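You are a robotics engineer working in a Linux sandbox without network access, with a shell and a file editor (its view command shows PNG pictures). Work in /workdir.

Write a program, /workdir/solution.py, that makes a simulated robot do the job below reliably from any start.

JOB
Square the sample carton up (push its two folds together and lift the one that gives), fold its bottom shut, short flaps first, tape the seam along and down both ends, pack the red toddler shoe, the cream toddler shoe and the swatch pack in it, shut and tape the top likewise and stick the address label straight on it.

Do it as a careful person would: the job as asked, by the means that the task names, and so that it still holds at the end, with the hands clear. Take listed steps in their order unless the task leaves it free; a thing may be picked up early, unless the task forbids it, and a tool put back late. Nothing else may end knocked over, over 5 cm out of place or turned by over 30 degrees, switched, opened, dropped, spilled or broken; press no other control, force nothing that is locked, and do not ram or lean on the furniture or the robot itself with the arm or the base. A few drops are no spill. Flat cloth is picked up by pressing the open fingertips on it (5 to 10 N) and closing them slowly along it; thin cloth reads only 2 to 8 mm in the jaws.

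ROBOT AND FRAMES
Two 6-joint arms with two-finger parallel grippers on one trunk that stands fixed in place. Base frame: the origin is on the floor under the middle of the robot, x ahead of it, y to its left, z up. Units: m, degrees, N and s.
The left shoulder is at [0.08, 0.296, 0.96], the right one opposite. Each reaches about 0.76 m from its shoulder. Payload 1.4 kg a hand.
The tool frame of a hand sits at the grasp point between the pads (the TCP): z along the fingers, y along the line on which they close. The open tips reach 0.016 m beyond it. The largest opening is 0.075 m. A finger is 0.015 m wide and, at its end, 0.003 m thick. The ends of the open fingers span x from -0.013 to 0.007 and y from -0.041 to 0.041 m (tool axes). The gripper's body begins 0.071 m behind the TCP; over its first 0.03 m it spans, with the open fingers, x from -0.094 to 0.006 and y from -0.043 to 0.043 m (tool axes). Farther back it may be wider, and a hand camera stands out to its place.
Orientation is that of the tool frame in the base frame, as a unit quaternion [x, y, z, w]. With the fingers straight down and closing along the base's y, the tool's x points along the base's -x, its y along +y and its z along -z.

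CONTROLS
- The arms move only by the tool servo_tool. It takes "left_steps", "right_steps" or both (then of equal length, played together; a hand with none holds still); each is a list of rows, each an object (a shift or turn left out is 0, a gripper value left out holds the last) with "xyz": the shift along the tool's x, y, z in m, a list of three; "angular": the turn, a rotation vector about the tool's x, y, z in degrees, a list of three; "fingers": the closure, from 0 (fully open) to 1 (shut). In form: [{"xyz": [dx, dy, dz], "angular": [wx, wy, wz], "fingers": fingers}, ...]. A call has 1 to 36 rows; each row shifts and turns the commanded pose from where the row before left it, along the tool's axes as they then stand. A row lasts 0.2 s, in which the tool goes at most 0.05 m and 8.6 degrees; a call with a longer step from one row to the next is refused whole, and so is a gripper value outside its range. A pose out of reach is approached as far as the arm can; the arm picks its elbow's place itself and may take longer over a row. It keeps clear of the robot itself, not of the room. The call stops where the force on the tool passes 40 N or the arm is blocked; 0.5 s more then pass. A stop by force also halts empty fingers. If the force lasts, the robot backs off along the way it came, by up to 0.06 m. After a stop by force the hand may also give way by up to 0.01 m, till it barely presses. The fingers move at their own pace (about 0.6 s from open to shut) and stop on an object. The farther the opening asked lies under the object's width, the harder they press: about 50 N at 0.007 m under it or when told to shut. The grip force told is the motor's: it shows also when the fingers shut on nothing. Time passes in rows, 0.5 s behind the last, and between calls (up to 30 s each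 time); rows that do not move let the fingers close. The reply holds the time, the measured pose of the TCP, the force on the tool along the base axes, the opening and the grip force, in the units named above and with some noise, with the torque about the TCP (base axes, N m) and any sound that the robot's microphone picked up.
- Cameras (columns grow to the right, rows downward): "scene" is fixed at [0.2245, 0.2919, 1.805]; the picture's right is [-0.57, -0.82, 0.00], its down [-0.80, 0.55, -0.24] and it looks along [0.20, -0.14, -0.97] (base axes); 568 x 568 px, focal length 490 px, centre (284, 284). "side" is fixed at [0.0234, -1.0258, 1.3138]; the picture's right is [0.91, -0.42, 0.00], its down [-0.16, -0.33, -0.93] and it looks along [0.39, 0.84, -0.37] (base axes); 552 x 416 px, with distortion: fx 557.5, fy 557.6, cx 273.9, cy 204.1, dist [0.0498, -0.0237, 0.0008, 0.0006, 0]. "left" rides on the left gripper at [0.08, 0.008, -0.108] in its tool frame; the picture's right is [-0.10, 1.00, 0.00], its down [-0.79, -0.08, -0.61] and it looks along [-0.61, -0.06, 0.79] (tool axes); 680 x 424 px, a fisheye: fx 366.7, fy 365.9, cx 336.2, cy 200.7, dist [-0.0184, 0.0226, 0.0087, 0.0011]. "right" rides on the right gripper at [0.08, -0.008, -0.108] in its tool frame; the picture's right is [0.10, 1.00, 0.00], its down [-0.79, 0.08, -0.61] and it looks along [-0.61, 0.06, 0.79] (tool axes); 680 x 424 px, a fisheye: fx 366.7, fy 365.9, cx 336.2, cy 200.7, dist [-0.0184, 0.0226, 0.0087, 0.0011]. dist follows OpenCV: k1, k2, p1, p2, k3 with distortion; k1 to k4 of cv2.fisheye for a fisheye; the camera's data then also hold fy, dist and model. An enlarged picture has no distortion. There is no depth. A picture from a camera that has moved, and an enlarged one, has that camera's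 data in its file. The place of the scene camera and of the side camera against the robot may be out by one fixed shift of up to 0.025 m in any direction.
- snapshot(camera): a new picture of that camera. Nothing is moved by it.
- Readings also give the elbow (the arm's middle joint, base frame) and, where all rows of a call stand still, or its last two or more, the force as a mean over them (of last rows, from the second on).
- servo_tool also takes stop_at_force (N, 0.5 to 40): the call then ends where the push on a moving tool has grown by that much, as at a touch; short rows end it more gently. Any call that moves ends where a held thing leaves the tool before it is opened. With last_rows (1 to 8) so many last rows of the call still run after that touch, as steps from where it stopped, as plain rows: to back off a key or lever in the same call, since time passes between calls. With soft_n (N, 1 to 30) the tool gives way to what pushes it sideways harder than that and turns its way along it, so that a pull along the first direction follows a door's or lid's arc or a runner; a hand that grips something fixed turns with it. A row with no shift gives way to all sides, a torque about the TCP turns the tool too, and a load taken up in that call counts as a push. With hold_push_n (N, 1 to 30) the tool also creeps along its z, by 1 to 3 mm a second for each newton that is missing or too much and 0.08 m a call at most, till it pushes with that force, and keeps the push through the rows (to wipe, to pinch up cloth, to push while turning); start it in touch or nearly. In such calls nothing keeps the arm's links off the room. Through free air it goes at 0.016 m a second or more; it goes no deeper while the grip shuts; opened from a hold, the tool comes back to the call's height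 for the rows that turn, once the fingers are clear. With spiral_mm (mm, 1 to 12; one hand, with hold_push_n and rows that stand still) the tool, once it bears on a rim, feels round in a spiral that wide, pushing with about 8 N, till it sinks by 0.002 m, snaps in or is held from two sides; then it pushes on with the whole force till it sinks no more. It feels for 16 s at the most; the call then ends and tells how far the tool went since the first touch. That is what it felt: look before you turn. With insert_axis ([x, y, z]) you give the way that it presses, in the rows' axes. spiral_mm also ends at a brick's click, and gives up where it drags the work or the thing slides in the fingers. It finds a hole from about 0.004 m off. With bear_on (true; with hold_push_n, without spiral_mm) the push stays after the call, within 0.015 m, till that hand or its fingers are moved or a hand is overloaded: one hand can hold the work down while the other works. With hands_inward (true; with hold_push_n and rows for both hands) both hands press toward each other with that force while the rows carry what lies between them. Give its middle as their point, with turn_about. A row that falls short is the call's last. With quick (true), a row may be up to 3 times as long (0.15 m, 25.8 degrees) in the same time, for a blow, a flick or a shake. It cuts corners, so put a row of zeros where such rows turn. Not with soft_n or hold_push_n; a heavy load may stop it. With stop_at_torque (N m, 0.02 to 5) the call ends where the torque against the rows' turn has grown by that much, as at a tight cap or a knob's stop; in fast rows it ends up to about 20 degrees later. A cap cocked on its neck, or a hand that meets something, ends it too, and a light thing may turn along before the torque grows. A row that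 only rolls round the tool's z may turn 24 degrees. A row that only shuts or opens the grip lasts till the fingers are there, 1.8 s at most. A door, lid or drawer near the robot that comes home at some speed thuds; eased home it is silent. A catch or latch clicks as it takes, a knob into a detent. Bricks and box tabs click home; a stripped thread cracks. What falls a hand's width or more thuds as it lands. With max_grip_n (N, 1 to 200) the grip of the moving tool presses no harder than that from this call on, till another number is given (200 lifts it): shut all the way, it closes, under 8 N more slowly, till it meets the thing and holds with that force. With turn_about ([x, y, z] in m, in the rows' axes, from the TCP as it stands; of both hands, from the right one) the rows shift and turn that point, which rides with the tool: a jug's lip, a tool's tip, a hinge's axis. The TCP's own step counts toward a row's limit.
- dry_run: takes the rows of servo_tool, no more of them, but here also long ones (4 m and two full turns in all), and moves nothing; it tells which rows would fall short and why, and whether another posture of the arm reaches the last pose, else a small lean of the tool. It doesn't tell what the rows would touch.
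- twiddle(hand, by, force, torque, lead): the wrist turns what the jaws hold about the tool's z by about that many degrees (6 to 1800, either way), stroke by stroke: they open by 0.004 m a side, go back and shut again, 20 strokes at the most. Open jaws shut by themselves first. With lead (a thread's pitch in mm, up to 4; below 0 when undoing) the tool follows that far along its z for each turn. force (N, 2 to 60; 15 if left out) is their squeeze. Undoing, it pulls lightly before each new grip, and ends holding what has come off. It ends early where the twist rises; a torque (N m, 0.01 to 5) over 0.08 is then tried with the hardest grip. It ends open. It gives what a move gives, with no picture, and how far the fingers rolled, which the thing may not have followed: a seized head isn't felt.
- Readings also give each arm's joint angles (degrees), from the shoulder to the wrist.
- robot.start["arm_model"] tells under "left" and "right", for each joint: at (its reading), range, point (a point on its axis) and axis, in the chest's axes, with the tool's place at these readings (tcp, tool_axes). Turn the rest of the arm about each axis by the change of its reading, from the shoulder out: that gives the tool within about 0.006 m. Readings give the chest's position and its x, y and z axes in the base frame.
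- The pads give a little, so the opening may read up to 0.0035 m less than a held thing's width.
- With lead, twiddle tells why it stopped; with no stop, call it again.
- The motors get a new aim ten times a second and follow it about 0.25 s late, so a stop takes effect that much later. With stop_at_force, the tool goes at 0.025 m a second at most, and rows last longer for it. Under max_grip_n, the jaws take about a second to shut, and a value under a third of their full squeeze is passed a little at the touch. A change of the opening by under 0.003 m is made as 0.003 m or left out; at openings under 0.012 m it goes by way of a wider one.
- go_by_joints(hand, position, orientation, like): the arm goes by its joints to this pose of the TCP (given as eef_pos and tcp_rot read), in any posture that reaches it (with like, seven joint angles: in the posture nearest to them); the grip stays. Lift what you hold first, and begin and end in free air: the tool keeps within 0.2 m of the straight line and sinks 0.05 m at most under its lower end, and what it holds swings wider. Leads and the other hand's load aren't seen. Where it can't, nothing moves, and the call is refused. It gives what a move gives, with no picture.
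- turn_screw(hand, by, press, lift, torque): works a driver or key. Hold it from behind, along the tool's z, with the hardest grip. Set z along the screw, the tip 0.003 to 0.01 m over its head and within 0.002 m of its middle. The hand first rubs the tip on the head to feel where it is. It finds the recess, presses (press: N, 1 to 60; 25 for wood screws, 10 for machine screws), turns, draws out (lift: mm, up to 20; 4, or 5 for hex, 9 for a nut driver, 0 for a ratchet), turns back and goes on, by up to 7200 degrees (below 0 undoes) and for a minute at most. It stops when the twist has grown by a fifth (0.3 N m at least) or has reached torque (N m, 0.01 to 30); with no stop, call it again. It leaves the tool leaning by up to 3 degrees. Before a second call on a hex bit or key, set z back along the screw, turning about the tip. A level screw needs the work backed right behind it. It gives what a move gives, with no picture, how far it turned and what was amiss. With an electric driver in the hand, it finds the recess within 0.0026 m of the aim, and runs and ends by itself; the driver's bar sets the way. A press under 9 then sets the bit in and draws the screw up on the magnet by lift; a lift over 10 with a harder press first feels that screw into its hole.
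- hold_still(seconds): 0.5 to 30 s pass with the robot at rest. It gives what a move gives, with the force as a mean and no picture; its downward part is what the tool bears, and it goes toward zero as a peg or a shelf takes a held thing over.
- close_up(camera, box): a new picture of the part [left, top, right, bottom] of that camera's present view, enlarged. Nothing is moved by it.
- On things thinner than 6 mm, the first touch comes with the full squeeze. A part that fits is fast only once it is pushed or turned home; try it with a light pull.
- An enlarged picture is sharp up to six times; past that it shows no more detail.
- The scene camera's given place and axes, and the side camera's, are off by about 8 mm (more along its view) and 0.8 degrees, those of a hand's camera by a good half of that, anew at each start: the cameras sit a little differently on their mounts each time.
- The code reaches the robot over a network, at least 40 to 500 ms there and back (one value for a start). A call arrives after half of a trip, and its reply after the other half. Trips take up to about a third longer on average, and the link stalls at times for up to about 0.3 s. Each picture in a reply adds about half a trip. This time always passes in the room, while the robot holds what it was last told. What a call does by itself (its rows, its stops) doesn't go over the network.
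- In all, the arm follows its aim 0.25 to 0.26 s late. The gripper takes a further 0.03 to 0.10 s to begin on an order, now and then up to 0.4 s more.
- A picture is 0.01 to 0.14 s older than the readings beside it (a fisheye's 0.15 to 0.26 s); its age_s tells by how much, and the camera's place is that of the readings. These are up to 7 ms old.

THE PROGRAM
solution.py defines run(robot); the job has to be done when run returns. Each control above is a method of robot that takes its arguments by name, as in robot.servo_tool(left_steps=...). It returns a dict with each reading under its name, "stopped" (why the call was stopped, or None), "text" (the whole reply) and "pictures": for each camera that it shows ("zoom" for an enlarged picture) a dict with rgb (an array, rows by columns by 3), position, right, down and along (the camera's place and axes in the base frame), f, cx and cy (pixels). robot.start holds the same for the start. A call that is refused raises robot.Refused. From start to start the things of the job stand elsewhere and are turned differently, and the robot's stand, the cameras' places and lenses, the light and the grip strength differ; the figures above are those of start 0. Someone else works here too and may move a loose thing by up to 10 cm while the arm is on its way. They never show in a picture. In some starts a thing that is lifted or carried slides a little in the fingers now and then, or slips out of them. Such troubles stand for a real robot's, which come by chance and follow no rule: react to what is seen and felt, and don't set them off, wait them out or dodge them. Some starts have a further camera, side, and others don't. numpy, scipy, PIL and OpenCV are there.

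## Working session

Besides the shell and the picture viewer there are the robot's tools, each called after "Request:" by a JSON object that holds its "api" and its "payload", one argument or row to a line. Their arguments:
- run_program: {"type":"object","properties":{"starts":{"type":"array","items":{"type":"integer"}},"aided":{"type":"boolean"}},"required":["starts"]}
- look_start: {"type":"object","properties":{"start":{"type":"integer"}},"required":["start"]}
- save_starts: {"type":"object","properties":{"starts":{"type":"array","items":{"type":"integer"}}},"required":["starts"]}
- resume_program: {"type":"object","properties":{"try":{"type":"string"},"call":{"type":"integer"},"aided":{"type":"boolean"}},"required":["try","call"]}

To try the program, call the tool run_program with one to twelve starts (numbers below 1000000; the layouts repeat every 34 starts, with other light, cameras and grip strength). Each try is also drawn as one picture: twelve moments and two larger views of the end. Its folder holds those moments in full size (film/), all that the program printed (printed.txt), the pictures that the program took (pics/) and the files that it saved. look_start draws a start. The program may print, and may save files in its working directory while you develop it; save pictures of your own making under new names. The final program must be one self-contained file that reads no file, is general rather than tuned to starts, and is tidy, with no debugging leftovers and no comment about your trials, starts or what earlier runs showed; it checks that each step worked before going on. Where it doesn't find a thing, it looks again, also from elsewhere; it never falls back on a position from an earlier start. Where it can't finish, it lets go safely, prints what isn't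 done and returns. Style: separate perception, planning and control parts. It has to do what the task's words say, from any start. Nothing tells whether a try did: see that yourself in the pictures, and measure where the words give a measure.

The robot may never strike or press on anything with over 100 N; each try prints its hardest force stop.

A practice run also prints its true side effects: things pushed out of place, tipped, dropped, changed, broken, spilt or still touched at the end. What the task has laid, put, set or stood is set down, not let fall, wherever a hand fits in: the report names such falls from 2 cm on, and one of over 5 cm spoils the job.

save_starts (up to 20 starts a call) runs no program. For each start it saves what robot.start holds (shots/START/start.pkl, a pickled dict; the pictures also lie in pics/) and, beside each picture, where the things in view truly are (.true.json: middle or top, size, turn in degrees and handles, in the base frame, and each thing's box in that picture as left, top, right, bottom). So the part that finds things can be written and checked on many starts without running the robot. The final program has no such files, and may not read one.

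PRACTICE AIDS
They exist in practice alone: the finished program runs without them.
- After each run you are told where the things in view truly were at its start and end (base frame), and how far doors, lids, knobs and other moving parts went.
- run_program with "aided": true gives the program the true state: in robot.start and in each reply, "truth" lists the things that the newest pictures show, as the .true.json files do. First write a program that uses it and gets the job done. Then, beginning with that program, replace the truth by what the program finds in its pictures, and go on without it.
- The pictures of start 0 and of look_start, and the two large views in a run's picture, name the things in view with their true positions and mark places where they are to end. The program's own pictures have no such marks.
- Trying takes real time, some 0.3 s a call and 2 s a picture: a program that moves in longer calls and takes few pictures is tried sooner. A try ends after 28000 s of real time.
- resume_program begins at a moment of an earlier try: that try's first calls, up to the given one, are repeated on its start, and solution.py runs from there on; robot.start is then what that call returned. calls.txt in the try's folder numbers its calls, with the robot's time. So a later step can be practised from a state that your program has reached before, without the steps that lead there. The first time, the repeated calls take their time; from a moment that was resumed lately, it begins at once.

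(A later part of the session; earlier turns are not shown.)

Request:
{"api": "run_program", "payload": {
  "starts": [182,183,184,185,186,187,188,189,190,191,192,193]
}}

```text
start 182: the program ran to its end; ended at 1598 s after 614 calls; force stops 0; side effects: none; picture: runs/093_start182/film.png
truly, at the start (base frame, m): sample carton middle [0.399, -0.018, 0.742], turned -79.0 degrees; toddler shoe middle [0.435, 0.33, 0.762], turned 5.0 degrees; sample carton inside top [0.356, -0.027, 0.828], turned -79.0 degrees; toddler shoe middle [0.308, 0.409, 0.763], turned 174.0 degrees; swatch pack middle [0.657, 0.311, 0.752], turned 22.0 degrees; address label middle [0.512, -0.409, 0.815], turned -92.0 degrees; sample carton front bottom flap middle [0.307, -0.036, 0.742], turned to 0.0 degrees (shut 90.0, open 0.0); sample carton left bottom flap middle [0.304, -0.001, 0.749], turned to 0.0 degrees (shut 90.0, open 0.0); sample carton back bottom flap middle [0.34, -0.203, 0.752], turned to 0.0 degrees (shut 90.0, open 0.0); sample carton left wall middle [0.393, 0.016, 0.749], turned to 2.0 degrees (shut 90.0, open 0.0); sample carton back wall middle [0.432, -0.185, 0.752], turned to 178.0 degrees (shut 90.0, open 0.0); sample carton front top flap middle [0.492, -0.001, 0.742], turned to 0.0 degrees (shut 90.0, open 0.0); sample carton left top flap middle [0.481, 0.033, 0.749], turned to 0.0 degrees (shut 90.0, open 0.0); sample carton back top flap middle [0.524, -0.167, 0.752], turned to 0.0 degrees (shut 90.0, open 0.0); red tape gun middle [0.428, 0.179, 0.769], turned 13.0 degrees; label feeder middle [0.538, -0.41, 0.777], turned -92.0 degrees
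truly, at the end (base frame, m): sample carton middle [0.316, -0.131, 0.792], turned 55.0 degrees; toddler shoe middle [0.38, -0.121, 0.768], turned 58.0 degrees; sample carton inside top [0.386, -0.181, 0.748], turned 55.0 degrees; toddler shoe middle [0.436, -0.165, 0.768], turned -125.0 degrees; swatch pack middle [0.34, -0.243, 0.76], turned -120.0 degrees; address label middle [0.352, -0.146, 0.845], turned -40.0 degrees; sample carton left wall middle [0.316, -0.28, 0.792], turned to 89.9 degrees (shut 90.0, open 0.0); sample carton left top flap middle [0.341, -0.245, 0.839], turned to 89.9 degrees (shut 90.0, open 0.0); cream jar middle [0.333, -0.801, 0.763], turned -87.0 degrees; sample carton left bottom flap middle [0.341, -0.245, 0.745], turned to 89.7 degrees (shut 90.0, open 0.0); sample carton back top flap middle [0.422, -0.206, 0.843], turned to 90.2 degrees (shut 90.0, open 0.0); sample carton front top flap middle [0.351, -0.156, 0.843], turned to 90.1 degrees (shut 90.0, open 0.0)
truly, parts that move: sample carton front bottom flap turns from 90 (shut) to 0 (open) degrees: 0 at the start, 0 to 90.8 on the way, 90 at the end; sample carton left bottom flap turns from 90 (shut) to 0 (open) degrees: 0 at the start, 0 to 150.1 on the way, 89.7 at the end; sample carton back bottom flap turns from 90 (shut) to 0 (open) degrees: 0 at the start, -7.1 to 90.7 on the way, 90 at the end; sample carton left wall turns from 90 (shut) to 0 (open) degrees: 2 at the start, 2 to 135 on the way, 89.9 at the end; sample carton back wall turns from 90 (shut) to 0 (open) degrees: 178 at the start, 45 to 178 on the way, 90.1 at the end; sample carton front top flap turns from 90 (shut) to 0 (open) degrees: 0 at the start, 0 to 90.3 on the way, 90.1 at the end; sample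 carton left top flap turns from 90 (shut) to 0 (open) degrees: 0 at the start, -1.5 to 115.4 on the way, 89.9 at the end; sample carton back top flap turns from 90 (shut) to 0 (open) degrees: 0 at the start, -2.7 to 90.3 on the way, 90.2 at the end
Trying again: the fingers missed the red shoe.
Trying again: a flap does not go down.
The carton is packed, taped and labelled.

start 183: the program ran to its end; ended at 1426 s after 520 calls; force stops 8, the hardest at 43 N; side effects: none; picture: runs/093_start183/film.png
truly, at the start (base frame, m): toddler shoe middle [0.313, 0.385, 0.762], turned 2.0 degrees; sample carton inside top [0.308, 0.059, 0.828], turned -89.0 degrees; toddler shoe middle [0.294, 0.517, 0.763], turned -63.0 degrees; swatch pack middle [0.494, 0.479, 0.752], turned 136.0 degrees; address label middle [0.526, -0.34, 0.815], turned -114.0 degrees; red tape gun middle [0.422, 0.231, 0.769], turned 12.0 degrees; sample carton front bottom flap middle [0.259, 0.058, 0.742], turned to 0.0 degrees (shut 90.0, open 0.0); sample carton back bottom flap middle [0.262, -0.112, 0.752], turned to 0.0 degrees (shut 90.0, open 0.0); sample carton left bottom flap middle [0.263, 0.093, 0.749], turned to 0.0 degrees (shut 90.0, open 0.0); sample carton back wall middle [0.356, -0.111, 0.752], turned to 178.0 degrees (shut 90.0, open 0.0); sample carton left wall middle [0.353, 0.094, 0.749], turned to 2.0 degrees (shut 90.0, open 0.0); sample carton right bottom flap middle [0.266, -0.147, 0.745], turned to -0.0 degrees (shut 90.0, open 0.0); sample carton right wall middle [0.356, -0.146, 0.745], turned to 2.0 degrees (shut 90.0, open 0.0); sample carton front top flap middle [0.447, 0.061, 0.742], turned to 0.0 degrees (shut 90.0, open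 0.0); sample carton back top flap middle [0.449, -0.109, 0.752], turned to 0.0 degrees (shut 90.0, open 0.0); sample carton left top flap middle [0.442, 0.096, 0.749], turned to 0.0 degrees (shut 90.0, open 0.0)
truly, at the end (base frame, m): sample carton middle [0.483, -0.031, 0.792], turned -72.0 degrees; toddler shoe middle [0.448, -0.083, 0.768], turned -76.0 degrees; sample carton inside top [0.401, -0.057, 0.748], turned -72.0 degrees; toddler shoe middle [0.387, -0.106, 0.768], turned 109.0 degrees; swatch pack middle [0.376, 0.015, 0.76], turned -72.0 degrees; address label middle [0.526, -0.34, 0.815], turned -114.0 degrees; cream jar middle [0.304, -0.747, 0.763], turned -88.0 degrees; buffing brush middle [0.382, -0.779, 0.761], turned -84.0 degrees; cream jar middle [0.306, -0.827, 0.763], turned -88.0 degrees
truly, parts that move: sample carton front bottom flap turns from 90 (shut) to 0 (open) degrees: 0 at the start, 0 to 90.8 on the way, 90.1 at the end; sample carton back bottom flap turns from 90 (shut) to 0 (open) degrees: 0 at the start, -6.2 to 90.8 on the way, 90.1 at the end; sample carton left bottom flap turns from 90 (shut) to 0 (open) degrees: 0 at the start, 0 to 150.5 on the way, 89.8 at the end; sample carton back wall turns from 90 (shut) to 0 (open) degrees: 178 at the start, 45 to 178 on the way, 90.2 at the end; sample carton left wall turns from 90 (shut) to 0 (open) degrees: 2 at the start, 2 to 135 on the way, 89.8 at the end; sample carton right bottom flap turns from 90 (shut) to 0 (open) degrees: -0 at the start, -0 to 161.5 on the way, 89.8 at the end; sample carton right wall turns from 90 (shut) to 0 (open) degrees: 2 at the start, 2 to 135 on the way, 89.8 at the end; sample carton front top flap turns from 90 (shut) to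 0 (open) degrees: 0 at the start, -14 to 2.6 on the way, 1.3 at the end
Trying again: a long flap stands up again.
Trying again: a long flap stands up again.
Trying again: a long flap stands up again.
Trying again: stopped in row 14 (left hand): the force on the tool passed its limit at 42 N (the readings are from after the stop); the commanded pose is now the measured one.
Trying again: stopped in row 20 (right hand): the force on the tool passed its limit at 43 N (the readings are from after the stop); the commanded pose is now the measured one.
Trying again: stopped in row 18 (right hand): the force on the tool passed its limit at 43 N (the readings are from after the stop); the commanded pose is now the measured one.
Trying again: stopped in row 18 (right hand): the force on the tool passed its limit at 41 N (the readings are from after the stop); the commanded pose is now the measured one.
Trying again: stopped in row 19 (right hand): the force on the tool passed its limit at 42 N (the readings are from after the stop); the commanded pose is now the measured one.
Trying again: stopped in row 19 (right hand): the force on the tool passed its limit at 42 N (the readings are from after the stop); the commanded pose is now the measured one.
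Trying again: stopped in row 19 (right hand): the force on the tool passed its limit at 42 N (the readings are from after the stop); the commanded pose is now the measured one.
Stopped: stopped in row 18 (right hand): the force on the tool passed its limit at 42 N (the readings are from after the stop); the commanded pose is now the measured one. Not done: fold the short top flaps, fold the long top flaps, tape the top, stick the label on, press the label down.

start 184: the program ran to its end; ended at 1647 s after 612 calls; force stops 0; side effects: none; picture: runs/093_start184/film.png
truly, at the start (base frame, m): toddler shoe middle [0.439, 0.289, 0.762], turned -5.0 degrees; sample carton inside top [0.427, -0.017, 0.828], turned -97.0 degrees; toddler shoe middle [0.571, 0.35, 0.763], turned 166.0 degrees; swatch pack middle [0.427, 0.465, 0.752], turned 52.0 degrees; address label middle [0.39, -0.406, 0.815], turned -97.0 degrees; label feeder middle [0.415, -0.409, 0.777], turned -97.0 degrees; sample carton right bottom flap middle [0.358, -0.215, 0.745], turned to -0.0 degrees (shut 90.0, open 0.0); sample carton back bottom flap middle [0.358, -0.18, 0.752], turned to 0.0 degrees (shut 90.0, open 0.0); sample carton right wall middle [0.447, -0.226, 0.745], turned to 2.0 degrees (shut 90.0, open 0.0); sample carton back wall middle [0.451, -0.191, 0.752], turned to 178.0 degrees (shut 90.0, open 0.0); sample carton right top flap middle [0.536, -0.237, 0.745], turned to -0.0 degrees (shut 90.0, open 0.0); cream jar middle [0.246, -0.786, 0.763], turned -97.0 degrees; sample carton back top flap middle [0.544, -0.203, 0.752], turned to 0.0 degrees (shut 90.0, open 0.0); buffing brush middle [0.318, -0.83, 0.761], turned -93.0 degrees
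truly, at the end (base frame, m): sample carton middle [0.369, -0.119, 0.792], turned 72.0 degrees; toddler shoe middle [0.427, -0.101, 0.768], turned 66.0 degrees; sample carton inside top [0.452, -0.146, 0.748], turned 72.0 degrees; toddler shoe middle [0.481, -0.129, 0.768], turned -114.0 degrees; swatch pack middle [0.433, -0.227, 0.76], turned -109.0 degrees; address label middle [0.413, -0.133, 0.845], turned -19.0 degrees; label feeder middle [0.416, -0.409, 0.777], turned -97.0 degrees; cream jar middle [0.246, -0.786, 0.763], turned -97.0 degrees; sample carton left wall middle [0.414, -0.262, 0.792], turned to 89.9 degrees (shut 90.0, open 0.0); sample carton left top flap middle [0.427, -0.221, 0.839], turned to 89.9 degrees (shut 90.0, open 0.0); buffing brush middle [0.318, -0.83, 0.761], turned -93.0 degrees; cream jar middle [0.236, -0.865, 0.763], turned -97.0 degrees
truly, parts that move: sample carton right bottom flap turns from 90 (shut) to 0 (open) degrees: -0 at the start, -0 to 162.3 on the way, 89.7 at the end; sample carton back bottom flap turns from 90 (shut) to 0 (open) degrees: 0 at the start, -3.4 to 91 on the way, 90 at the end; sample carton right wall turns from 90 (shut) to 0 (open) degrees: 2 at the start, 2 to 135 on the way, 89.9 at the end; sample carton back wall turns from 90 (shut) to 0 (open) degrees: 178 at the start, 45 to 178 on the way, 90.1 at the end; sample carton right top flap turns from 90 (shut) to 0 (open) degrees: -0 at the start, -2.6 to 114.1 on the way, 89.9 at the end; sample carton back top flap turns from 90 (shut) to 0 (open) degrees: 0 at the start, -1.5 to 90.3 on the way, 90.2 at the end; sample carton left bottom flap turns from 90 (shut) to 0 (open) degrees: 0 at the start, 0 to 165.9 on the way, 89.7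 at the end; sample carton front bottom flap turns from 90 (shut) to 0 (open) degrees: 0 at the start, 0 to 91 on the way, 90 at the end
Trying again: a long flap stands up again.
Trying again: the roller has left the carton.
The carton is packed, taped and labelled.

start 185: the program ran to its end; ended at 1159 s after 410 calls; force stops 0; side effects: none; picture: runs/093_start185/film.png
truly, at the start (base frame, m): sample carton middle [0.367, -0.029, 0.742], turned -79.0 degrees; toddler shoe middle [0.651, 0.368, 0.762], turned 7.0 degrees; sample carton inside top [0.323, -0.037, 0.828], turned -79.0 degrees; toddler shoe middle [0.297, 0.407, 0.763], turned 74.0 degrees; swatch pack middle [0.397, 0.338, 0.752], turned 37.0 degrees; address label middle [0.434, -0.396, 0.815], turned -118.0 degrees; sample carton left bottom flap middle [0.272, -0.011, 0.749], turned to 0.0 degrees (shut 90.0, open 0.0); red tape gun middle [0.445, 0.153, 0.769], turned 7.0 degrees; sample carton front bottom flap middle [0.275, -0.046, 0.742], turned to 0.0 degrees (shut 90.0, open 0.0); sample carton left wall middle [0.36, 0.005, 0.749], turned to 2.0 degrees (shut 90.0, open 0.0); sample carton back bottom flap middle [0.306, -0.213, 0.752], turned to 0.0 degrees (shut 90.0, open 0.0); sample carton left top flap middle [0.449, 0.022, 0.749], turned to 0.0 degrees (shut 90.0, open 0.0); sample carton front top flap middle [0.459, -0.012, 0.742], turned to 0.0 degrees (shut 90.0, open 0.0); sample carton back wall middle [0.399, -0.196, 0.752], turned to 178.0 degrees (shut 90.0, open 0.0); sample carton right bottom flap middle [0.317, -0.247, 0.745], turned to -0.0 degrees (shut 90.0, open 0.0); sample carton right wall middle [0.405, -0.231, 0.745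], turned to 2.0 degrees (shut 90.0, open 0.0)
truly, at the end (base frame, m): sample carton middle [0.432, -0.045, 0.792], turned -75.0 degrees; toddler shoe middle [0.396, -0.101, 0.768], turned -73.0 degrees; sample carton inside top [0.348, -0.067, 0.748], turned -75.0 degrees; toddler shoe middle [0.339, -0.122, 0.769], turned -76.0 degrees; swatch pack middle [0.318, 0.006, 0.76], turned 109.0 degrees; address label middle [0.434, -0.396, 0.815], turned -118.0 degrees; label feeder middle [0.457, -0.408, 0.777], turned -118.0 degrees; cream jar middle [0.241, -0.803, 0.763], turned -93.0 degrees; buffing brush middle [0.316, -0.842, 0.761], turned -89.0 degrees
truly, parts that move: sample carton left bottom flap turns from 90 (shut) to 0 (open) degrees: 0 at the start, 0 to 155.7 on the way, 89.8 at the end; sample carton front bottom flap turns from 90 (shut) to 0 (open) degrees: 0 at the start, 0 to 90.9 on the way, 90.1 at the end; sample carton left wall turns from 90 (shut) to 0 (open) degrees: 2 at the start, 2 to 135 on the way, 88.9 at the end; sample carton back bottom flap turns from 90 (shut) to 0 (open) degrees: 0 at the start, -14.9 to 90.6 on the way, 90.1 at the end; sample carton left top flap turns from 90 (shut) to 0 (open) degrees: 0 at the start, -0.1 to 115.2 on the way, 87.1 at the end; sample carton front top flap turns from 90 (shut) to 0 (open) degrees: 0 at the start, -1.2 to 57.7 on the way, 31.5 at the end; sample carton back wall turns from 90 (shut) to 0 (open) degrees: 178 at the start, 45 to 178 on the way, 91.1 at the end; sample carton right bottom flap turns from 90 (shut) to 0 (open) degrees: -0 at the start, -0 to 160.1 on the way, 89.8 at the end
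Trying again: a flap does not go down.
Trying again: the carton is not as it should be.
Stopped: the carton is not as it should be. Not done: fold the long top flaps, tape the top, stick the label on, press the label down.

start 186: the program ran to its end; ended at 1660 s after 552 calls; force stops 0; side effects: none; picture: runs/093_start186/film.png
truly, at the start (base frame, m): sample carton middle [0.426, -0.048, 0.742], turned -88.0 degrees; toddler shoe middle [0.346, 0.286, 0.762], turned 3.0 degrees; sample carton inside top [0.381, -0.049, 0.828], turned -88.0 degrees; toddler shoe middle [0.28, 0.42, 0.763], turned 75.0 degrees; swatch pack middle [0.546, 0.348, 0.752], turned -28.0 degrees; address label middle [0.436, -0.432, 0.815], turned -95.0 degrees; sample carton front bottom flap middle [0.332, -0.05, 0.742], turned to 0.0 degrees (shut 90.0, open 0.0); sample carton left bottom flap middle [0.335, -0.015, 0.749], turned to 0.0 degrees (shut 90.0, open 0.0); red tape gun middle [0.432, 0.157, 0.769], turned 11.0 degrees; sample carton back bottom flap middle [0.337, -0.22, 0.752], turned to 0.0 degrees (shut 90.0, open 0.0); sample carton left wall middle [0.425, -0.012, 0.749], turned to 2.0 degrees (shut 90.0, open 0.0); sample carton back wall middle [0.43, -0.217, 0.752], turned to 178.0 degrees (shut 90.0, open 0.0); sample carton left top flap middle [0.515, -0.01, 0.749], turned to 0.0 degrees (shut 90.0, open 0.0); sample carton front top flap middle [0.519, -0.045, 0.742], turned to 0.0 degrees (shut 90.0, open 0.0); sample carton back top flap middle [0.524, -0.215, 0.752], turned to 0.0 degrees (shut 90.0, open 0.0); label feeder middle [0.462, -0.435, 0.777], turned -95.0 degrees
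truly, at the end (base frame, m): sample carton middle [0.337, -0.107, 0.792], turned 56.0 degrees; toddler shoe middle [0.397, -0.1, 0.768], turned 53.0 degrees; sample carton inside top [0.409, -0.154, 0.748], turned 56.0 degrees; toddler shoe middle [0.454, -0.131, 0.769], turned 58.0 degrees; swatch pack middle [0.368, -0.219, 0.76], turned -119.0 degrees; address label middle [0.377, -0.126, 0.845], turned -31.0 degrees; label feeder middle [0.462, -0.435, 0.777], turned -95.0 degrees; sample carton left wall middle [0.344, -0.254, 0.792], turned to 87.9 degrees (shut 90.0, open 0.0); cream jar middle [0.304, -0.805, 0.763], turned -89.0 degrees; sample carton left top flap middle [0.367, -0.217, 0.839], turned to 89.9 degrees (shut 90.0, open 0.0)
truly, parts that move: sample carton front bottom flap turns from 90 (shut) to 0 (open) degrees: 0 at the start, -0.7 to 90.6 on the way, 90 at the end; sample carton left bottom flap turns from 90 (shut) to 0 (open) degrees: 0 at the start, 0 to 147.9 on the way, 89.7 at the end; sample carton back bottom flap turns from 90 (shut) to 0 (open) degrees: 0 at the start, -4.5 to 90.6 on the way, 90 at the end; sample carton left wall turns from 90 (shut) to 0 (open) degrees: 2 at the start, 2 to 135 on the way, 87.9 at the end; sample carton back wall turns from 90 (shut) to 0 (open) degrees: 178 at the start, 45 to 178 on the way, 92.1 at the end; sample carton left top flap turns from 90 (shut) to 0 (open) degrees: 0 at the start, -4.4 to 115.8 on the way, 89.9 at the end; sample carton front top flap turns from 90 (shut) to 0 (open) degrees: 0 at the start, -0.6 to 90.3 on the way, 89.9 at the end; sample carton back top flap turns from 90 (shut) to 0 (open) degrees: 0 at the start, -1.5 to 90.3 on the way, 90.2 at the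 end
Trying again: a flap does not go down.
The carton is packed, taped and labelled.

start 187: the program ran to its end; ended at 1483 s after 561 calls; force stops 0; side effects: none; picture: runs/093_start187/film.png
truly, at the start (base frame, m): sample carton middle [0.408, -0.026, 0.742], turned -86.0 degrees; toddler shoe middle [0.495, 0.313, 0.762], turned -1.0 degrees; sample carton inside top [0.363, -0.029, 0.828], turned -86.0 degrees; toddler shoe middle [0.446, 0.435, 0.763], turned 82.0 degrees; swatch pack middle [0.62, 0.401, 0.752], turned 119.0 degrees; address label middle [0.393, -0.401, 0.815], turned -88.0 degrees; label feeder middle [0.419, -0.4, 0.777], turned -88.0 degrees; sample carton right bottom flap middle [0.334, -0.237, 0.745], turned to -0.0 degrees (shut 90.0, open 0.0); sample carton back bottom flap middle [0.327, -0.202, 0.752], turned to 0.0 degrees (shut 90.0, open 0.0); sample carton right wall middle [0.424, -0.23, 0.745], turned to 2.0 degrees (shut 90.0, open 0.0); sample carton back wall middle [0.421, -0.195, 0.752], turned to 178.0 degrees (shut 90.0, open 0.0); sample carton right top flap middle [0.513, -0.223, 0.745], turned to -0.0 degrees (shut 90.0, open 0.0); sample carton back top flap middle [0.515, -0.188, 0.752], turned to 0.0 degrees (shut 90.0, open 0.0); cream jar middle [0.338, -0.776, 0.763], turned -92.0 degrees; sample carton front bottom flap middle [0.314, -0.033, 0.742], turned to 0.0 degrees (shut 90.0, open 0.0)
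truly, at the end (base frame, m): sample carton middle [0.393, -0.046, 0.792], turned 65.0 degrees; toddler shoe middle [0.456, -0.03, 0.768], turned 65.0 degrees; sample carton inside top [0.472, -0.082, 0.748], turned 65.0 degrees; toddler shoe middle [0.517, -0.06, 0.768], turned -120.0 degrees; swatch pack middle [0.437, -0.152, 0.76], turned 69.0 degrees; address label middle [0.436, -0.065, 0.845], turned -26.0 degrees; label feeder middle [0.419, -0.401, 0.777], turned -88.0 degrees; cream jar middle [0.338, -0.776, 0.763], turned -92.0 degrees
truly, parts that move: sample carton right bottom flap turns from 90 (shut) to 0 (open) degrees: -0 at the start, -0 to 160.5 on the way, 89.7 at the end; sample carton back bottom flap turns from 90 (shut) to 0 (open) degrees: 0 at the start, -5.8 to 90.7 on the way, 90 at the end; sample carton right wall turns from 90 (shut) to 0 (open) degrees: 2 at the start, 2 to 93.6 on the way, 89.6 at the end; sample carton back wall turns from 90 (shut) to 0 (open) degrees: 178 at the start, 45 to 178 on the way, 90.4 at the end; sample carton right top flap turns from 90 (shut) to 0 (open) degrees: -0 at the start, -3.5 to 115.3 on the way, 89.9 at the end; sample carton back top flap turns from 90 (shut) to 0 (open) degrees: 0 at the start, -1.5 to 90.3 on the way, 90.2 at the end; sample carton front bottom flap turns from 90 (shut) to 0 (open) degrees: 0 at the start, 0 to 90.8 on the way, 90 at the end; sample carton left bottom flap turns from 90 (shut) to 0 (open) degrees: 0 at the start, 0 to 153 on the way, 89.7 at the end
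Trying again: the fingers missed the red shoe.
The carton is packed, taped and labelled.

start 188: the program ran to its end; ended at 1556 s after 591 calls; force stops 0; side effects: none; picture: runs/093_start188/film.png
truly, at the start (base frame, m): toddler shoe middle [0.422, 0.257, 0.762], turned -2.0 degrees; sample carton inside top [0.428, -0.049, 0.828], turned -94.0 degrees; toddler shoe middle [0.508, 0.386, 0.763], turned 136.0 degrees; swatch pack middle [0.637, 0.3, 0.752], turned -94.0 degrees; address label middle [0.413, -0.439, 0.815], turned -94.0 degrees; label feeder middle [0.439, -0.441, 0.777], turned -94.0 degrees; sample carton right bottom flap middle [0.37, -0.251, 0.745], turned to -0.0 degrees (shut 90.0, open 0.0); sample carton back bottom flap middle [0.368, -0.216, 0.752], turned to 0.0 degrees (shut 90.0, open 0.0); sample carton right wall middle [0.459, -0.257, 0.745], turned to 2.0 degrees (shut 90.0, open 0.0); sample carton back wall middle [0.462, -0.222, 0.752], turned to 178.0 degrees (shut 90.0, open 0.0); sample carton right top flap middle [0.549, -0.263, 0.745], turned to -0.0 degrees (shut 90.0, open 0.0); sample carton back top flap middle [0.555, -0.228, 0.752], turned to 0.0 degrees (shut 90.0, open 0.0); cream jar middle [0.291, -0.827, 0.763], turned -94.0 degrees
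truly, at the end (base frame, m): sample carton middle [0.362, -0.098, 0.792], turned 60.0 degrees; toddler shoe middle [0.43, -0.088, 0.768], turned 60.0 degrees; sample carton inside top [0.438, -0.142, 0.748], turned 60.0 degrees; toddler shoe middle [0.486, -0.124, 0.768], turned -122.0 degrees; swatch pack middle [0.393, -0.208, 0.76], turned 66.0 degrees; address label middle [0.399, -0.121, 0.845], turned -31.0 degrees; label feeder middle [0.439, -0.441, 0.777], turned -94.0 degrees; sample carton left wall middle [0.377, -0.247, 0.792], turned to 89.8 degrees (shut 90.0, open 0.0); cream jar middle [0.291, -0.827, 0.763], turned -94.0 degrees; sample carton left top flap middle [0.398, -0.21, 0.839], turned to 89.9 degrees (shut 90.0, open 0.0)
truly, parts that move: sample carton right bottom flap turns from 90 (shut) to 0 (open) degrees: -0 at the start, -0 to 162.7 on the way, 89.7 at the end; sample carton back bottom flap turns from 90 (shut) to 0 (open) degrees: 0 at the start, -3.6 to 90.8 on the way, 90 at the end; sample carton right wall turns from 90 (shut) to 0 (open) degrees: 2 at the start, 2 to 135 on the way, 89.8 at the end; sample carton back wall turns from 90 (shut) to 0 (open) degrees: 178 at the start, 45 to 178 on the way, 90.2 at the end; sample carton right top flap turns from 90 (shut) to 0 (open) degrees: -0 at the start, -0.3 to 113.5 on the way, 89.9 at the end; sample carton back top flap turns from 90 (shut) to 0 (open) degrees: 0 at the start, -3.9 to 90.3 on the way, 90.2 at the end; sample carton left bottom flap turns from 90 (shut) to 0 (open) degrees: 0 at the start, 0 to 154.5 on the way, 89.7 at the end; sample carton front bottom flap turns from 90 (shut) to 0 (open) degrees: 0 at the start, 0 to 90.8 on the way, 90 at the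 end
Trying again: what the fingers held has left them.
The carton is packed, taped and labelled.

start 189: the program ran to its end; ended at 1388 s after 544 calls; force stops 0; side effects: none; picture: runs/093_start189/film.png
truly, at the start (base frame, m): toddler shoe middle [0.409, 0.349, 0.762], turned 2.0 degrees; sample carton inside top [0.442, 0.053, 0.828], turned -116.0 degrees; toddler shoe middle [0.435, 0.478, 0.763], turned -149.0 degrees; swatch pack middle [0.58, 0.446, 0.752], turned 51.0 degrees; address label middle [0.394, -0.405, 0.815], turned -66.0 degrees; sample carton back bottom flap middle [0.324, -0.079, 0.752], turned to 0.0 degrees (shut 90.0, open 0.0); sample carton right bottom flap middle [0.312, -0.112, 0.745], turned to -0.0 degrees (shut 90.0, open 0.0); sample carton back wall middle [0.408, -0.12, 0.752], turned to 178.0 degrees (shut 90.0, open 0.0); sample carton right wall middle [0.393, -0.152, 0.745], turned to 2.0 degrees (shut 90.0, open 0.0); sample carton front bottom flap middle [0.397, 0.074, 0.742], turned to 0.0 degrees (shut 90.0, open 0.0); sample carton left bottom flap middle [0.416, 0.104, 0.749], turned to 0.0 degrees (shut 90.0, open 0.0); sample carton back top flap middle [0.493, -0.16, 0.752], turned to 0.0 degrees (shut 90.0, open 0.0); sample carton right top flap middle [0.474, -0.19, 0.745], turned to -0.0 degrees (shut 90.0, open 0.0); sample carton left wall middle [0.497, 0.065, 0.749], turned to 2.0 degrees (shut 90.0, open 0.0); sample carton front top flap middle [0.566, -0.007, 0.742], turned to 0.0 degrees (shut 90.0, open 0.0); sample carton left top flap middle [0.578, 0.026, 0.749], turned to 0.0 degrees (shut 90.0, open 0.0)
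truly, at the end (base frame, m): sample carton middle [0.338, -0.092, 0.792], turned 58.0 degrees; toddler shoe middle [0.406, -0.084, 0.768], turned 56.0 degrees; sample carton inside top [0.412, -0.138, 0.748], turned 58.0 degrees; toddler shoe middle [0.466, -0.116, 0.768], turned -121.0 degrees; swatch pack middle [0.37, -0.206, 0.76], turned -121.0 degrees; address label middle [0.381, -0.109, 0.845], turned -34.0 degrees; label feeder middle [0.418, -0.394, 0.777], turned -66.0 degrees; cream jar middle [0.3, -0.753, 0.763], turned -91.0 degrees; sample carton left wall middle [0.349, -0.241, 0.792], turned to 89.0 degrees (shut 90.0, open 0.0); sample carton left top flap middle [0.371, -0.203, 0.839], turned to 89.9 degrees (shut 90.0, open 0.0); buffing brush middle [0.376, -0.79, 0.761], turned -87.0 degrees; cream jar middle [0.298, -0.833, 0.763], turned -91.0 degrees
truly, parts that move: sample carton back bottom flap turns from 90 (shut) to 0 (open) degrees: 0 at the start, -3 to 90.6 on the way, 90 at the end; sample carton right bottom flap turns from 90 (shut) to 0 (open) degrees: -0 at the start, -0 to 156.3 on the way, 89.7 at the end; sample carton back wall turns from 90 (shut) to 0 (open) degrees: 178 at the start, 45 to 178 on the way, 91 at the end; sample carton right wall turns from 90 (shut) to 0 (open) degrees: 2 at the start, 2 to 135 on the way, 89 at the end; sample carton front bottom flap turns from 90 (shut) to 0 (open) degrees: 0 at the start, 0 to 90.7 on the way, 90 at the end; sample carton left bottom flap turns from 90 (shut) to 0 (open) degrees: 0 at the start, 0 to 161.3 on the way, 89.7 at the end; sample carton back top flap turns from 90 (shut) to 0 (open) degrees: 0 at the start, -3.1 to 90.3 on the way, 90.2 at the end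; sample carton right top flap turns from 90 (shut) to 0 (open) degrees: -0 at the start, -0.5 to 108.6 on the way, 89.9 at the end
Trying again: stopped in row 7 (right hand): the arm was blocked; the commanded pose is now the measured one.
The carton is packed, taped and labelled.

start 190: the program ran to its end; ended at 1668 s after 556 calls; force stops 0; side effects: none; picture: runs/093_start190/film.png
truly, at the start (base frame, m): toddler shoe middle [0.519, 0.392, 0.762], turned 8.0 degrees; sample carton inside top [0.47, -0.065, 0.828], turned -85.0 degrees; toddler shoe middle [0.484, 0.291, 0.763], turned -10.0 degrees; swatch pack middle [0.629, 0.284, 0.752], turned -14.0 degrees; address label middle [0.343, -0.423, 0.815], turned -115.0 degrees; sample carton front bottom flap middle [0.421, -0.07, 0.742], turned to 0.0 degrees (shut 90.0, open 0.0); sample carton left bottom flap middle [0.422, -0.035, 0.749], turned to 0.0 degrees (shut 90.0, open 0.0); sample carton back bottom flap middle [0.437, -0.239, 0.752], turned to 0.0 degrees (shut 90.0, open 0.0); sample carton right bottom flap middle [0.444, -0.274, 0.745], turned to -0.0 degrees (shut 90.0, open 0.0); sample carton left wall middle [0.511, -0.026, 0.749], turned to 2.0 degrees (shut 90.0, open 0.0); sample carton back wall middle [0.53, -0.231, 0.752], turned to 178.0 degrees (shut 90.0, open 0.0); label feeder middle [0.366, -0.434, 0.777], turned -115.0 degrees; sample carton left top flap middle [0.601, -0.018, 0.749], turned to 0.0 degrees (shut 90.0, open 0.0); sample carton front top flap middle [0.608, -0.053, 0.742], turned to 0.0 degrees (shut 90.0, open 0.0); sample carton back top flap middle [0.624, -0.222, 0.752], turned to -0.0 degrees (shut 90.0, open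 0.0); red tape gun middle [0.534, 0.13, 0.769], turned 10.0 degrees
truly, at the end (base frame, m): sample carton middle [0.454, -0.093, 0.792], turned 102.0 degrees; toddler shoe middle [0.501, -0.054, 0.779], turned 98.0 degrees; sample carton inside top [0.539, -0.076, 0.748], turned 102.0 degrees; toddler shoe middle [0.561, -0.042, 0.78], turned 97.0 degrees; swatch pack middle [0.553, -0.144, 0.76], turned -78.0 degrees; address label middle [0.5, -0.087, 0.845], turned 6.0 degrees; label feeder middle [0.366, -0.434, 0.777], turned -115.0 degrees; cream jar middle [0.282, -0.847, 0.763], turned -96.0 degrees
truly, parts that move: sample carton front bottom flap turns from 90 (shut) to 0 (open) degrees: 0 at the start, 0 to 90.6 on the way, 90 at the end; sample carton left bottom flap turns from 90 (shut) to 0 (open) degrees: 0 at the start, 0 to 150.9 on the way, 89.7 at the end; sample carton back bottom flap turns from 90 (shut) to 0 (open) degrees: 0 at the start, -7.2 to 90.4 on the way, 90 at the end; sample carton right bottom flap turns from 90 (shut) to 0 (open) degrees: -0 at the start, -0 to 161.9 on the way, 89.7 at the end; sample carton left wall turns from 90 (shut) to 0 (open) degrees: 2 at the start, 2 to 135 on the way, 91.3 at the end; sample carton back wall turns from 90 (shut) to 0 (open) degrees: 178 at the start, 45 to 178 on the way, 88.7 at the end; sample carton left top flap turns from 90 (shut) to 0 (open) degrees: 0 at the start, -0.5 to 111 on the way, 89.9 at the end; sample carton front top flap turns from 90 (shut) to 0 (open) degrees: 0 at the start, 0 to 90.3 on the way, 90.2 at the end
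The carton is packed, taped and labelled.

start 191: the program ran to its end; ended at 1722 s after 577 calls; force stops 0; side effects: none; picture: runs/093_start191/film.png
truly, at the start (base frame, m): toddler shoe middle [0.367, 0.402, 0.762], turned 19.0 degrees; sample carton inside top [0.397, 0.058, 0.828], turned -103.0 degrees; toddler shoe middle [0.38, 0.571, 0.763], turned -112.0 degrees; swatch pack middle [0.517, 0.483, 0.752], turned 26.0 degrees; address label middle [0.536, -0.287, 0.815], turned -110.0 degrees; sample carton back bottom flap middle [0.311, -0.097, 0.752], turned to 0.0 degrees (shut 90.0, open 0.0); sample carton front bottom flap middle [0.349, 0.068, 0.742], turned to 0.0 degrees (shut 90.0, open 0.0); sample carton left bottom flap middle [0.36, 0.102, 0.749], turned to 0.0 degrees (shut 90.0, open 0.0); sample carton back wall middle [0.403, -0.118, 0.752], turned to 178.0 degrees (shut 90.0, open 0.0); sample carton left wall middle [0.448, 0.082, 0.749], turned to 2.0 degrees (shut 90.0, open 0.0); red tape gun middle [0.44, 0.264, 0.769], turned 19.0 degrees; sample carton back top flap middle [0.494, -0.139, 0.752], turned to 0.0 degrees (shut 90.0, open 0.0); sample carton front top flap middle [0.532, 0.027, 0.742], turned to 0.0 degrees (shut 90.0, open 0.0); sample carton left top flap middle [0.536, 0.062, 0.749], turned to 0.0 degrees (shut 90.0, open 0.0)
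truly, at the end (base frame, m): sample carton middle [0.452, -0.119, 0.792], turned -124.0 degrees; toddler shoe middle [0.367, 0.402, 0.762], turned 19.0 degrees; sample carton inside top [0.381, -0.07, 0.748], turned -124.0 degrees; toddler shoe middle [0.38, 0.571, 0.763], turned -112.0 degrees; swatch pack middle [0.419, -0.009, 0.76], turned 58.0 degrees; address label middle [0.536, -0.287, 0.815], turned -110.0 degrees; cream jar middle [0.381, -0.709, 0.763], turned -85.0 degrees; sample carton right top flap middle [0.317, -0.164, 0.881], turned to 15.3 degrees (shut 90.0, open 0.0); cream jar middle [0.388, -0.788, 0.763], turned -85.0 degrees; sample carton right wall middle [0.311, -0.174, 0.792], turned to 87.9 degrees (shut 90.0, open 0.0); buffing brush middle [0.461, -0.737, 0.761], turned -81.0 degrees
truly, parts that move: sample carton back bottom flap turns from 90 (shut) to 0 (open) degrees: 0 at the start, -11.4 to 90.5 on the way, 90.2 at the end; sample carton front bottom flap turns from 90 (shut) to 0 (open) degrees: 0 at the start, -1.3 to 90.4 on the way, 90.2 at the end; sample carton left bottom flap turns from 90 (shut) to 0 (open) degrees: 0 at the start, -0.1 to 155.2 on the way, 89.9 at the end; sample carton back wall turns from 90 (shut) to 0 (open) degrees: 178 at the start, 45 to 178 on the way, 92.1 at the end; sample carton left wall turns from 90 (shut) to 0 (open) degrees: 2 at the start, 2 to 135 on the way, 87.9 at the end; sample carton back top flap turns from 90 (shut) to 0 (open) degrees: 0 at the start, -4.7 to 2.2 on the way, 1.1 at the end; sample carton front top flap turns from 90 (shut) to 0 (open) degrees: 0 at the start, -20.2 to 6.1 on the way, -6 at the end; sample carton left top flap turns from 90 (shut) to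 0 (open) degrees: 0 at the start, -1.8 to 8.1 on the way, -1 at the end
Trying again: a flap does not go down.
Trying again: a flap does not go down.
Trying again: a flap does not go down.
Trying again: a flap does not go down.
Trying again: a flap does not go down.
Trying again: the carton did not turn over.
Trying again: the carton did not turn over.
Trying again: the carton did not turn over.
Trying again: the carton did not turn over.
Trying again: the carton is not as it should be.
Stopped: the carton is not as it should be. Not done: turn the free end to the right, pack the red shoe, pack the cream shoe, fold the short top flaps, fold the long top flaps, tape the top, stick the label on, press the label down.

start 192: the program ran to its end; ended at 1432 s after 552 calls; force stops 0; side effects: none; picture: runs/093_start192/film.png
truly, at the start (base frame, m): sample carton middle [0.378, -0.087, 0.742], turned -97.0 degrees; toddler shoe middle [0.331, 0.417, 0.762], turned -54.0 degrees; sample carton inside top [0.334, -0.082, 0.828], turned -97.0 degrees; toddler shoe middle [0.516, 0.447, 0.763], turned 161.0 degrees; swatch pack middle [0.542, 0.315, 0.752], turned -171.0 degrees; address label middle [0.417, -0.452, 0.815], turned -122.0 degrees; red tape gun middle [0.466, 0.155, 0.769], turned -3.0 degrees; label feeder middle [0.439, -0.466, 0.777], turned -122.0 degrees; sample carton right bottom flap middle [0.264, -0.28, 0.745], turned to -0.0 degrees (shut 90.0, open 0.0); sample carton right wall middle [0.354, -0.291, 0.745], turned to 2.0 degrees (shut 90.0, open 0.0); sample carton left bottom flap middle [0.293, -0.042, 0.749], turned to 0.0 degrees (shut 90.0, open 0.0); sample carton left wall middle [0.382, -0.052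, 0.749], turned to 2.0 degrees (shut 90.0, open 0.0); sample carton back bottom flap middle [0.265, -0.245, 0.752], turned to 0.0 degrees (shut 90.0, open 0.0); sample carton back wall middle [0.358, -0.256, 0.752], turned to 178.0 degrees (shut 90.0, open 0.0); sample carton front bottom flap middle [0.285, -0.076, 0.742], turned to 0.0 degrees (shut 90.0, open 0.0); sample carton left top flap middle [0.472, -0.063, 0.749], turned to 0.0 degrees (shut 90.0, open 0.0)
truly, at the end (base frame, m): sample carton middle [0.352, -0.135, 0.792], turned 70.0 degrees; toddler shoe middle [0.419, -0.112, 0.768], turned -117.0 degrees; sample carton inside top [0.434, -0.164, 0.748], turned 70.0 degrees; toddler shoe middle [0.476, -0.136, 0.768], turned -111.0 degrees; swatch pack middle [0.406, -0.241, 0.76], turned 70.0 degrees; address label middle [0.399, -0.142, 0.845], turned -21.0 degrees; label feeder middle [0.439, -0.466, 0.777], turned -122.0 degrees; sample carton left wall middle [0.392, -0.28, 0.792], turned to 90.6 degrees (shut 90.0, open 0.0); cream jar middle [0.195, -0.813, 0.763], turned -95.0 degrees; sample carton left top flap middle [0.407, -0.239, 0.839], turned to 89.9 degrees (shut 90.0, open 0.0); buffing brush middle [0.269, -0.854, 0.761], turned -91.0 degrees
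truly, parts that move: sample carton right bottom flap turns from 90 (shut) to 0 (open) degrees: -0 at the start, -0 to 163.4 on the way, 89.7 at the end; sample carton right wall turns from 90 (shut) to 0 (open) degrees: 2 at the start, 2 to 135 on the way, 90.6 at the end; sample carton left bottom flap turns from 90 (shut) to 0 (open) degrees: 0 at the start, 0 to 155.6 on the way, 89.7 at the end; sample carton left wall turns from 90 (shut) to 0 (open) degrees: 2 at the start, 2 to 135 on the way, 90.6 at the end; sample carton back bottom flap turns from 90 (shut) to 0 (open) degrees: 0 at the start, -3.5 to 90.6 on the way, 90 at the end; sample carton back wall turns from 90 (shut) to 0 (open) degrees: 178 at the start, 45 to 178 on the way, 89.4 at the end; sample carton front bottom flap turns from 90 (shut) to 0 (open) degrees: 0 at the start, 0 to 90.7 on the way, 90 at the end; sample carton left top flap turns from 90 (shut) to 0 (open) degrees: 0 at the start, -0.1 to 113.5 on the way, 89.9 at the end
The carton is packed, taped and labelled.

start 193: the program ran to its end; ended at 1474 s after 559 calls; force stops 0; side effects: none; picture: runs/093_start193/film.png
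truly, at the start (base frame, m): toddler shoe middle [0.386, 0.269, 0.762], turned 2.0 degrees; sample carton inside top [0.414, -0.035, 0.828], turned -90.0 degrees; toddler shoe middle [0.358, 0.425, 0.763], turned -87.0 degrees; swatch pack middle [0.521, 0.392, 0.752], turned -117.0 degrees; address label middle [0.426, -0.425, 0.815], turned -90.0 degrees; sample carton front bottom flap middle [0.364, -0.036, 0.742], turned to 0.0 degrees (shut 90.0, open 0.0); sample carton left bottom flap middle [0.368, -0.001, 0.749], turned to 0.0 degrees (shut 90.0, open 0.0); sample carton back bottom flap middle [0.365, -0.206, 0.752], turned to 0.0 degrees (shut 90.0, open 0.0); sample carton right bottom flap middle [0.37, -0.241, 0.745], turned to -0.0 degrees (shut 90.0, open 0.0); sample carton left wall middle [0.458, 0.0, 0.749], turned to 2.0 degrees (shut 90.0, open 0.0); sample carton back wall middle [0.459, -0.205, 0.752], turned to 178.0 degrees (shut 90.0, open 0.0); sample carton left top flap middle [0.548, 0.001, 0.749], turned to 0.0 degrees (shut 90.0, open 0.0); sample carton front top flap middle [0.552, -0.035, 0.742], turned to 0.0 degrees (shut 90.0, open 0.0); sample carton back top flap middle [0.553, -0.204, 0.752], turned to 0.0 degrees (shut 90.0, open 0.0); red tape gun middle [0.471, 0.154, 0.769], turned 10.0 degrees; label feeder middle [0.452, -0.425, 0.777], turned -90.0 degrees
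truly, at the end (base frame, m): sample carton middle [0.369, -0.109, 0.792], turned 73.0 degrees; toddler shoe middle [0.431, -0.082, 0.768], turned 71.0 degrees; sample carton inside top [0.452, -0.135, 0.748], turned 73.0 degrees; toddler shoe middle [0.494, -0.105, 0.768], turned -107.0 degrees; swatch pack middle [0.426, -0.215, 0.76], turned 71.0 degrees; address label middle [0.416, -0.125, 0.845], turned -20.0 degrees; label feeder middle [0.452, -0.425, 0.777], turned -89.0 degrees; sample carton left wall middle [0.415, -0.253, 0.792], turned to 91.1 degrees (shut 90.0, open 0.0); cream jar middle [0.331, -0.821, 0.763], turned -90.0 degrees; sample carton left top flap middle [0.429, -0.212, 0.839], turned to 89.9 degrees (shut 90.0, open 0.0)
truly, parts that move: sample carton front bottom flap turns from 90 (shut) to 0 (open) degrees: 0 at the start, 0 to 90.7 on the way, 90 at the end; sample carton left bottom flap turns from 90 (shut) to 0 (open) degrees: 0 at the start, 0 to 153.7 on the way, 89.7 at the end; sample carton back bottom flap turns from 90 (shut) to 0 (open) degrees: 0 at the start, -3.6 to 90.5 on the way, 90 at the end; sample carton right bottom flap turns from 90 (shut) to 0 (open) degrees: -0 at the start, -0 to 167.4 on the way, 89.7 at the end; sample carton left wall turns from 90 (shut) to 0 (open) degrees: 2 at the start, 2 to 135 on the way, 91.1 at the end; sample carton back wall turns from 90 (shut) to 0 (open) degrees: 178 at the start, 45 to 178 on the way, 88.9 at the end; sample carton left top flap turns from 90 (shut) to 0 (open) degrees: 0 at the start, 0 to 114.6 on the way, 89.9 at the end; sample carton front top flap turns from 90 (shut) to 0 (open) degrees: 0 at the start, 0 to 90.3 on the way, 90.1 at the end
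Trying again: a flap does not go down.
The carton is packed, taped and labelled.
```

```bash
cd /workdir && wc src/*.py && cat mk.sh && ls an | head -100 | tr '\n' ' ' && grep -n "^def \|^class \|^    def " src/e_job.py | awk -F'[(:]' '{printf "%s:%s; ", $1, $2}'
```

```text
   406   2101  16111 src/a_geometry.py
   589   3813  32896 src/b_perception.py
   866   6291  51166 src/c_planning.py
   207   1233  10903 src/d_control.py
   829   3535  37384 src/e_job.py
  2897  16973 148460 total
#!/bin/bash
cd /workdir; (cat src/[a-e]_*.py; echo "RES='$RES'.split(); STOP=${STOP:-99}; HELP=${HELP:-1}; SHOTS=${SHOTS:-1}; RETRY=${RETRY:-0}"; cat dev/h.py $EXTRA) > solution.py && python3 -m py_compile solution.py
[ -n "$RES" ] || python3 -u dev/smoke.py
_last.py _last2.py am.py c1.py c2.py c3.py c4.py c5.py c6.py c7.py cal.py cal2.py cal3.py cal4.py cf.py ck.py cs.py drift.py drops.sh ed.py ends.pkl ends.py ends2.py fake.py fake2.py far.py fetch.py fl.py ge.py gr.py gt.py gt2.py guns.pkl l2.py lab.py lab2.py lab3.pkl lab3.py lay.py layouts.json legs.py lint.py log.py longs.sh looks.py mkgun.py mklay.py mkshoe.py ov.py p1.py p2.py p3.py p4.py p5.py p6.py pl.py pp.py q1.py q2.py q3.py q4.py q5.py q6.py roll.py s1.py s2.py s3.py s4.py s5.py s6.py see.py shoe.npy show.py slips.py sq.py stops.py strips.npy strips.py th.py things.pkl tp.pkl tp.py up.py views.pkl why.py 14:class GivenUp; 18:def retried; 20:    def tries; 38:def feasible; 44:def carry; 50:class Missed; 54:class Stubbed; 59:class Held; 68:class Trim; 76:    def aside; 80:class Job; 81:    def __init__; 89:    def steps; 110:    def load; 113:    def balls; 117:    def travel; 150:    def stand_aside; 153:    def come; 161:    def ready; 176:    def draw_back; 190:    def let_go; 204:    def look; 207:    def hand_view; 210: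    def see_carton; 224:    def long_flap_angles; 234:    def search; 251:    def see_thing; 260:    def calibrate; 291:    def survey; 301:    def holds; 305:    def grasp; 314:    def pinch; 322:    def lift; 328:    def open_hand; 333:    def release; 340:    def put_back; 348:    def handle; 358:    def drag; 378:    def shift; 393:    def turn_round; 403:    def stand_up; 432:    def tip; 441:    def square; 492:    def push_flaps; 497:    def hope_for_flaps; 502:    def fold; 515:    def fold_short_flaps; 523:    def straddle; 537:    def fold_long_flaps; 556:    def tape; 565:    def tidy_gun; 575:    def gun_at_hand; 594:    def fetch_gun; 611:    def tape_left_half; 628:    def use_gun; 662:    def lay_strip; 711:    def pack; 753:    def draw_near; 760:    def see_label; 765:    def stick_label; 795:    def lay_label_straight; 806:    def press_label; 818:def run; 
```

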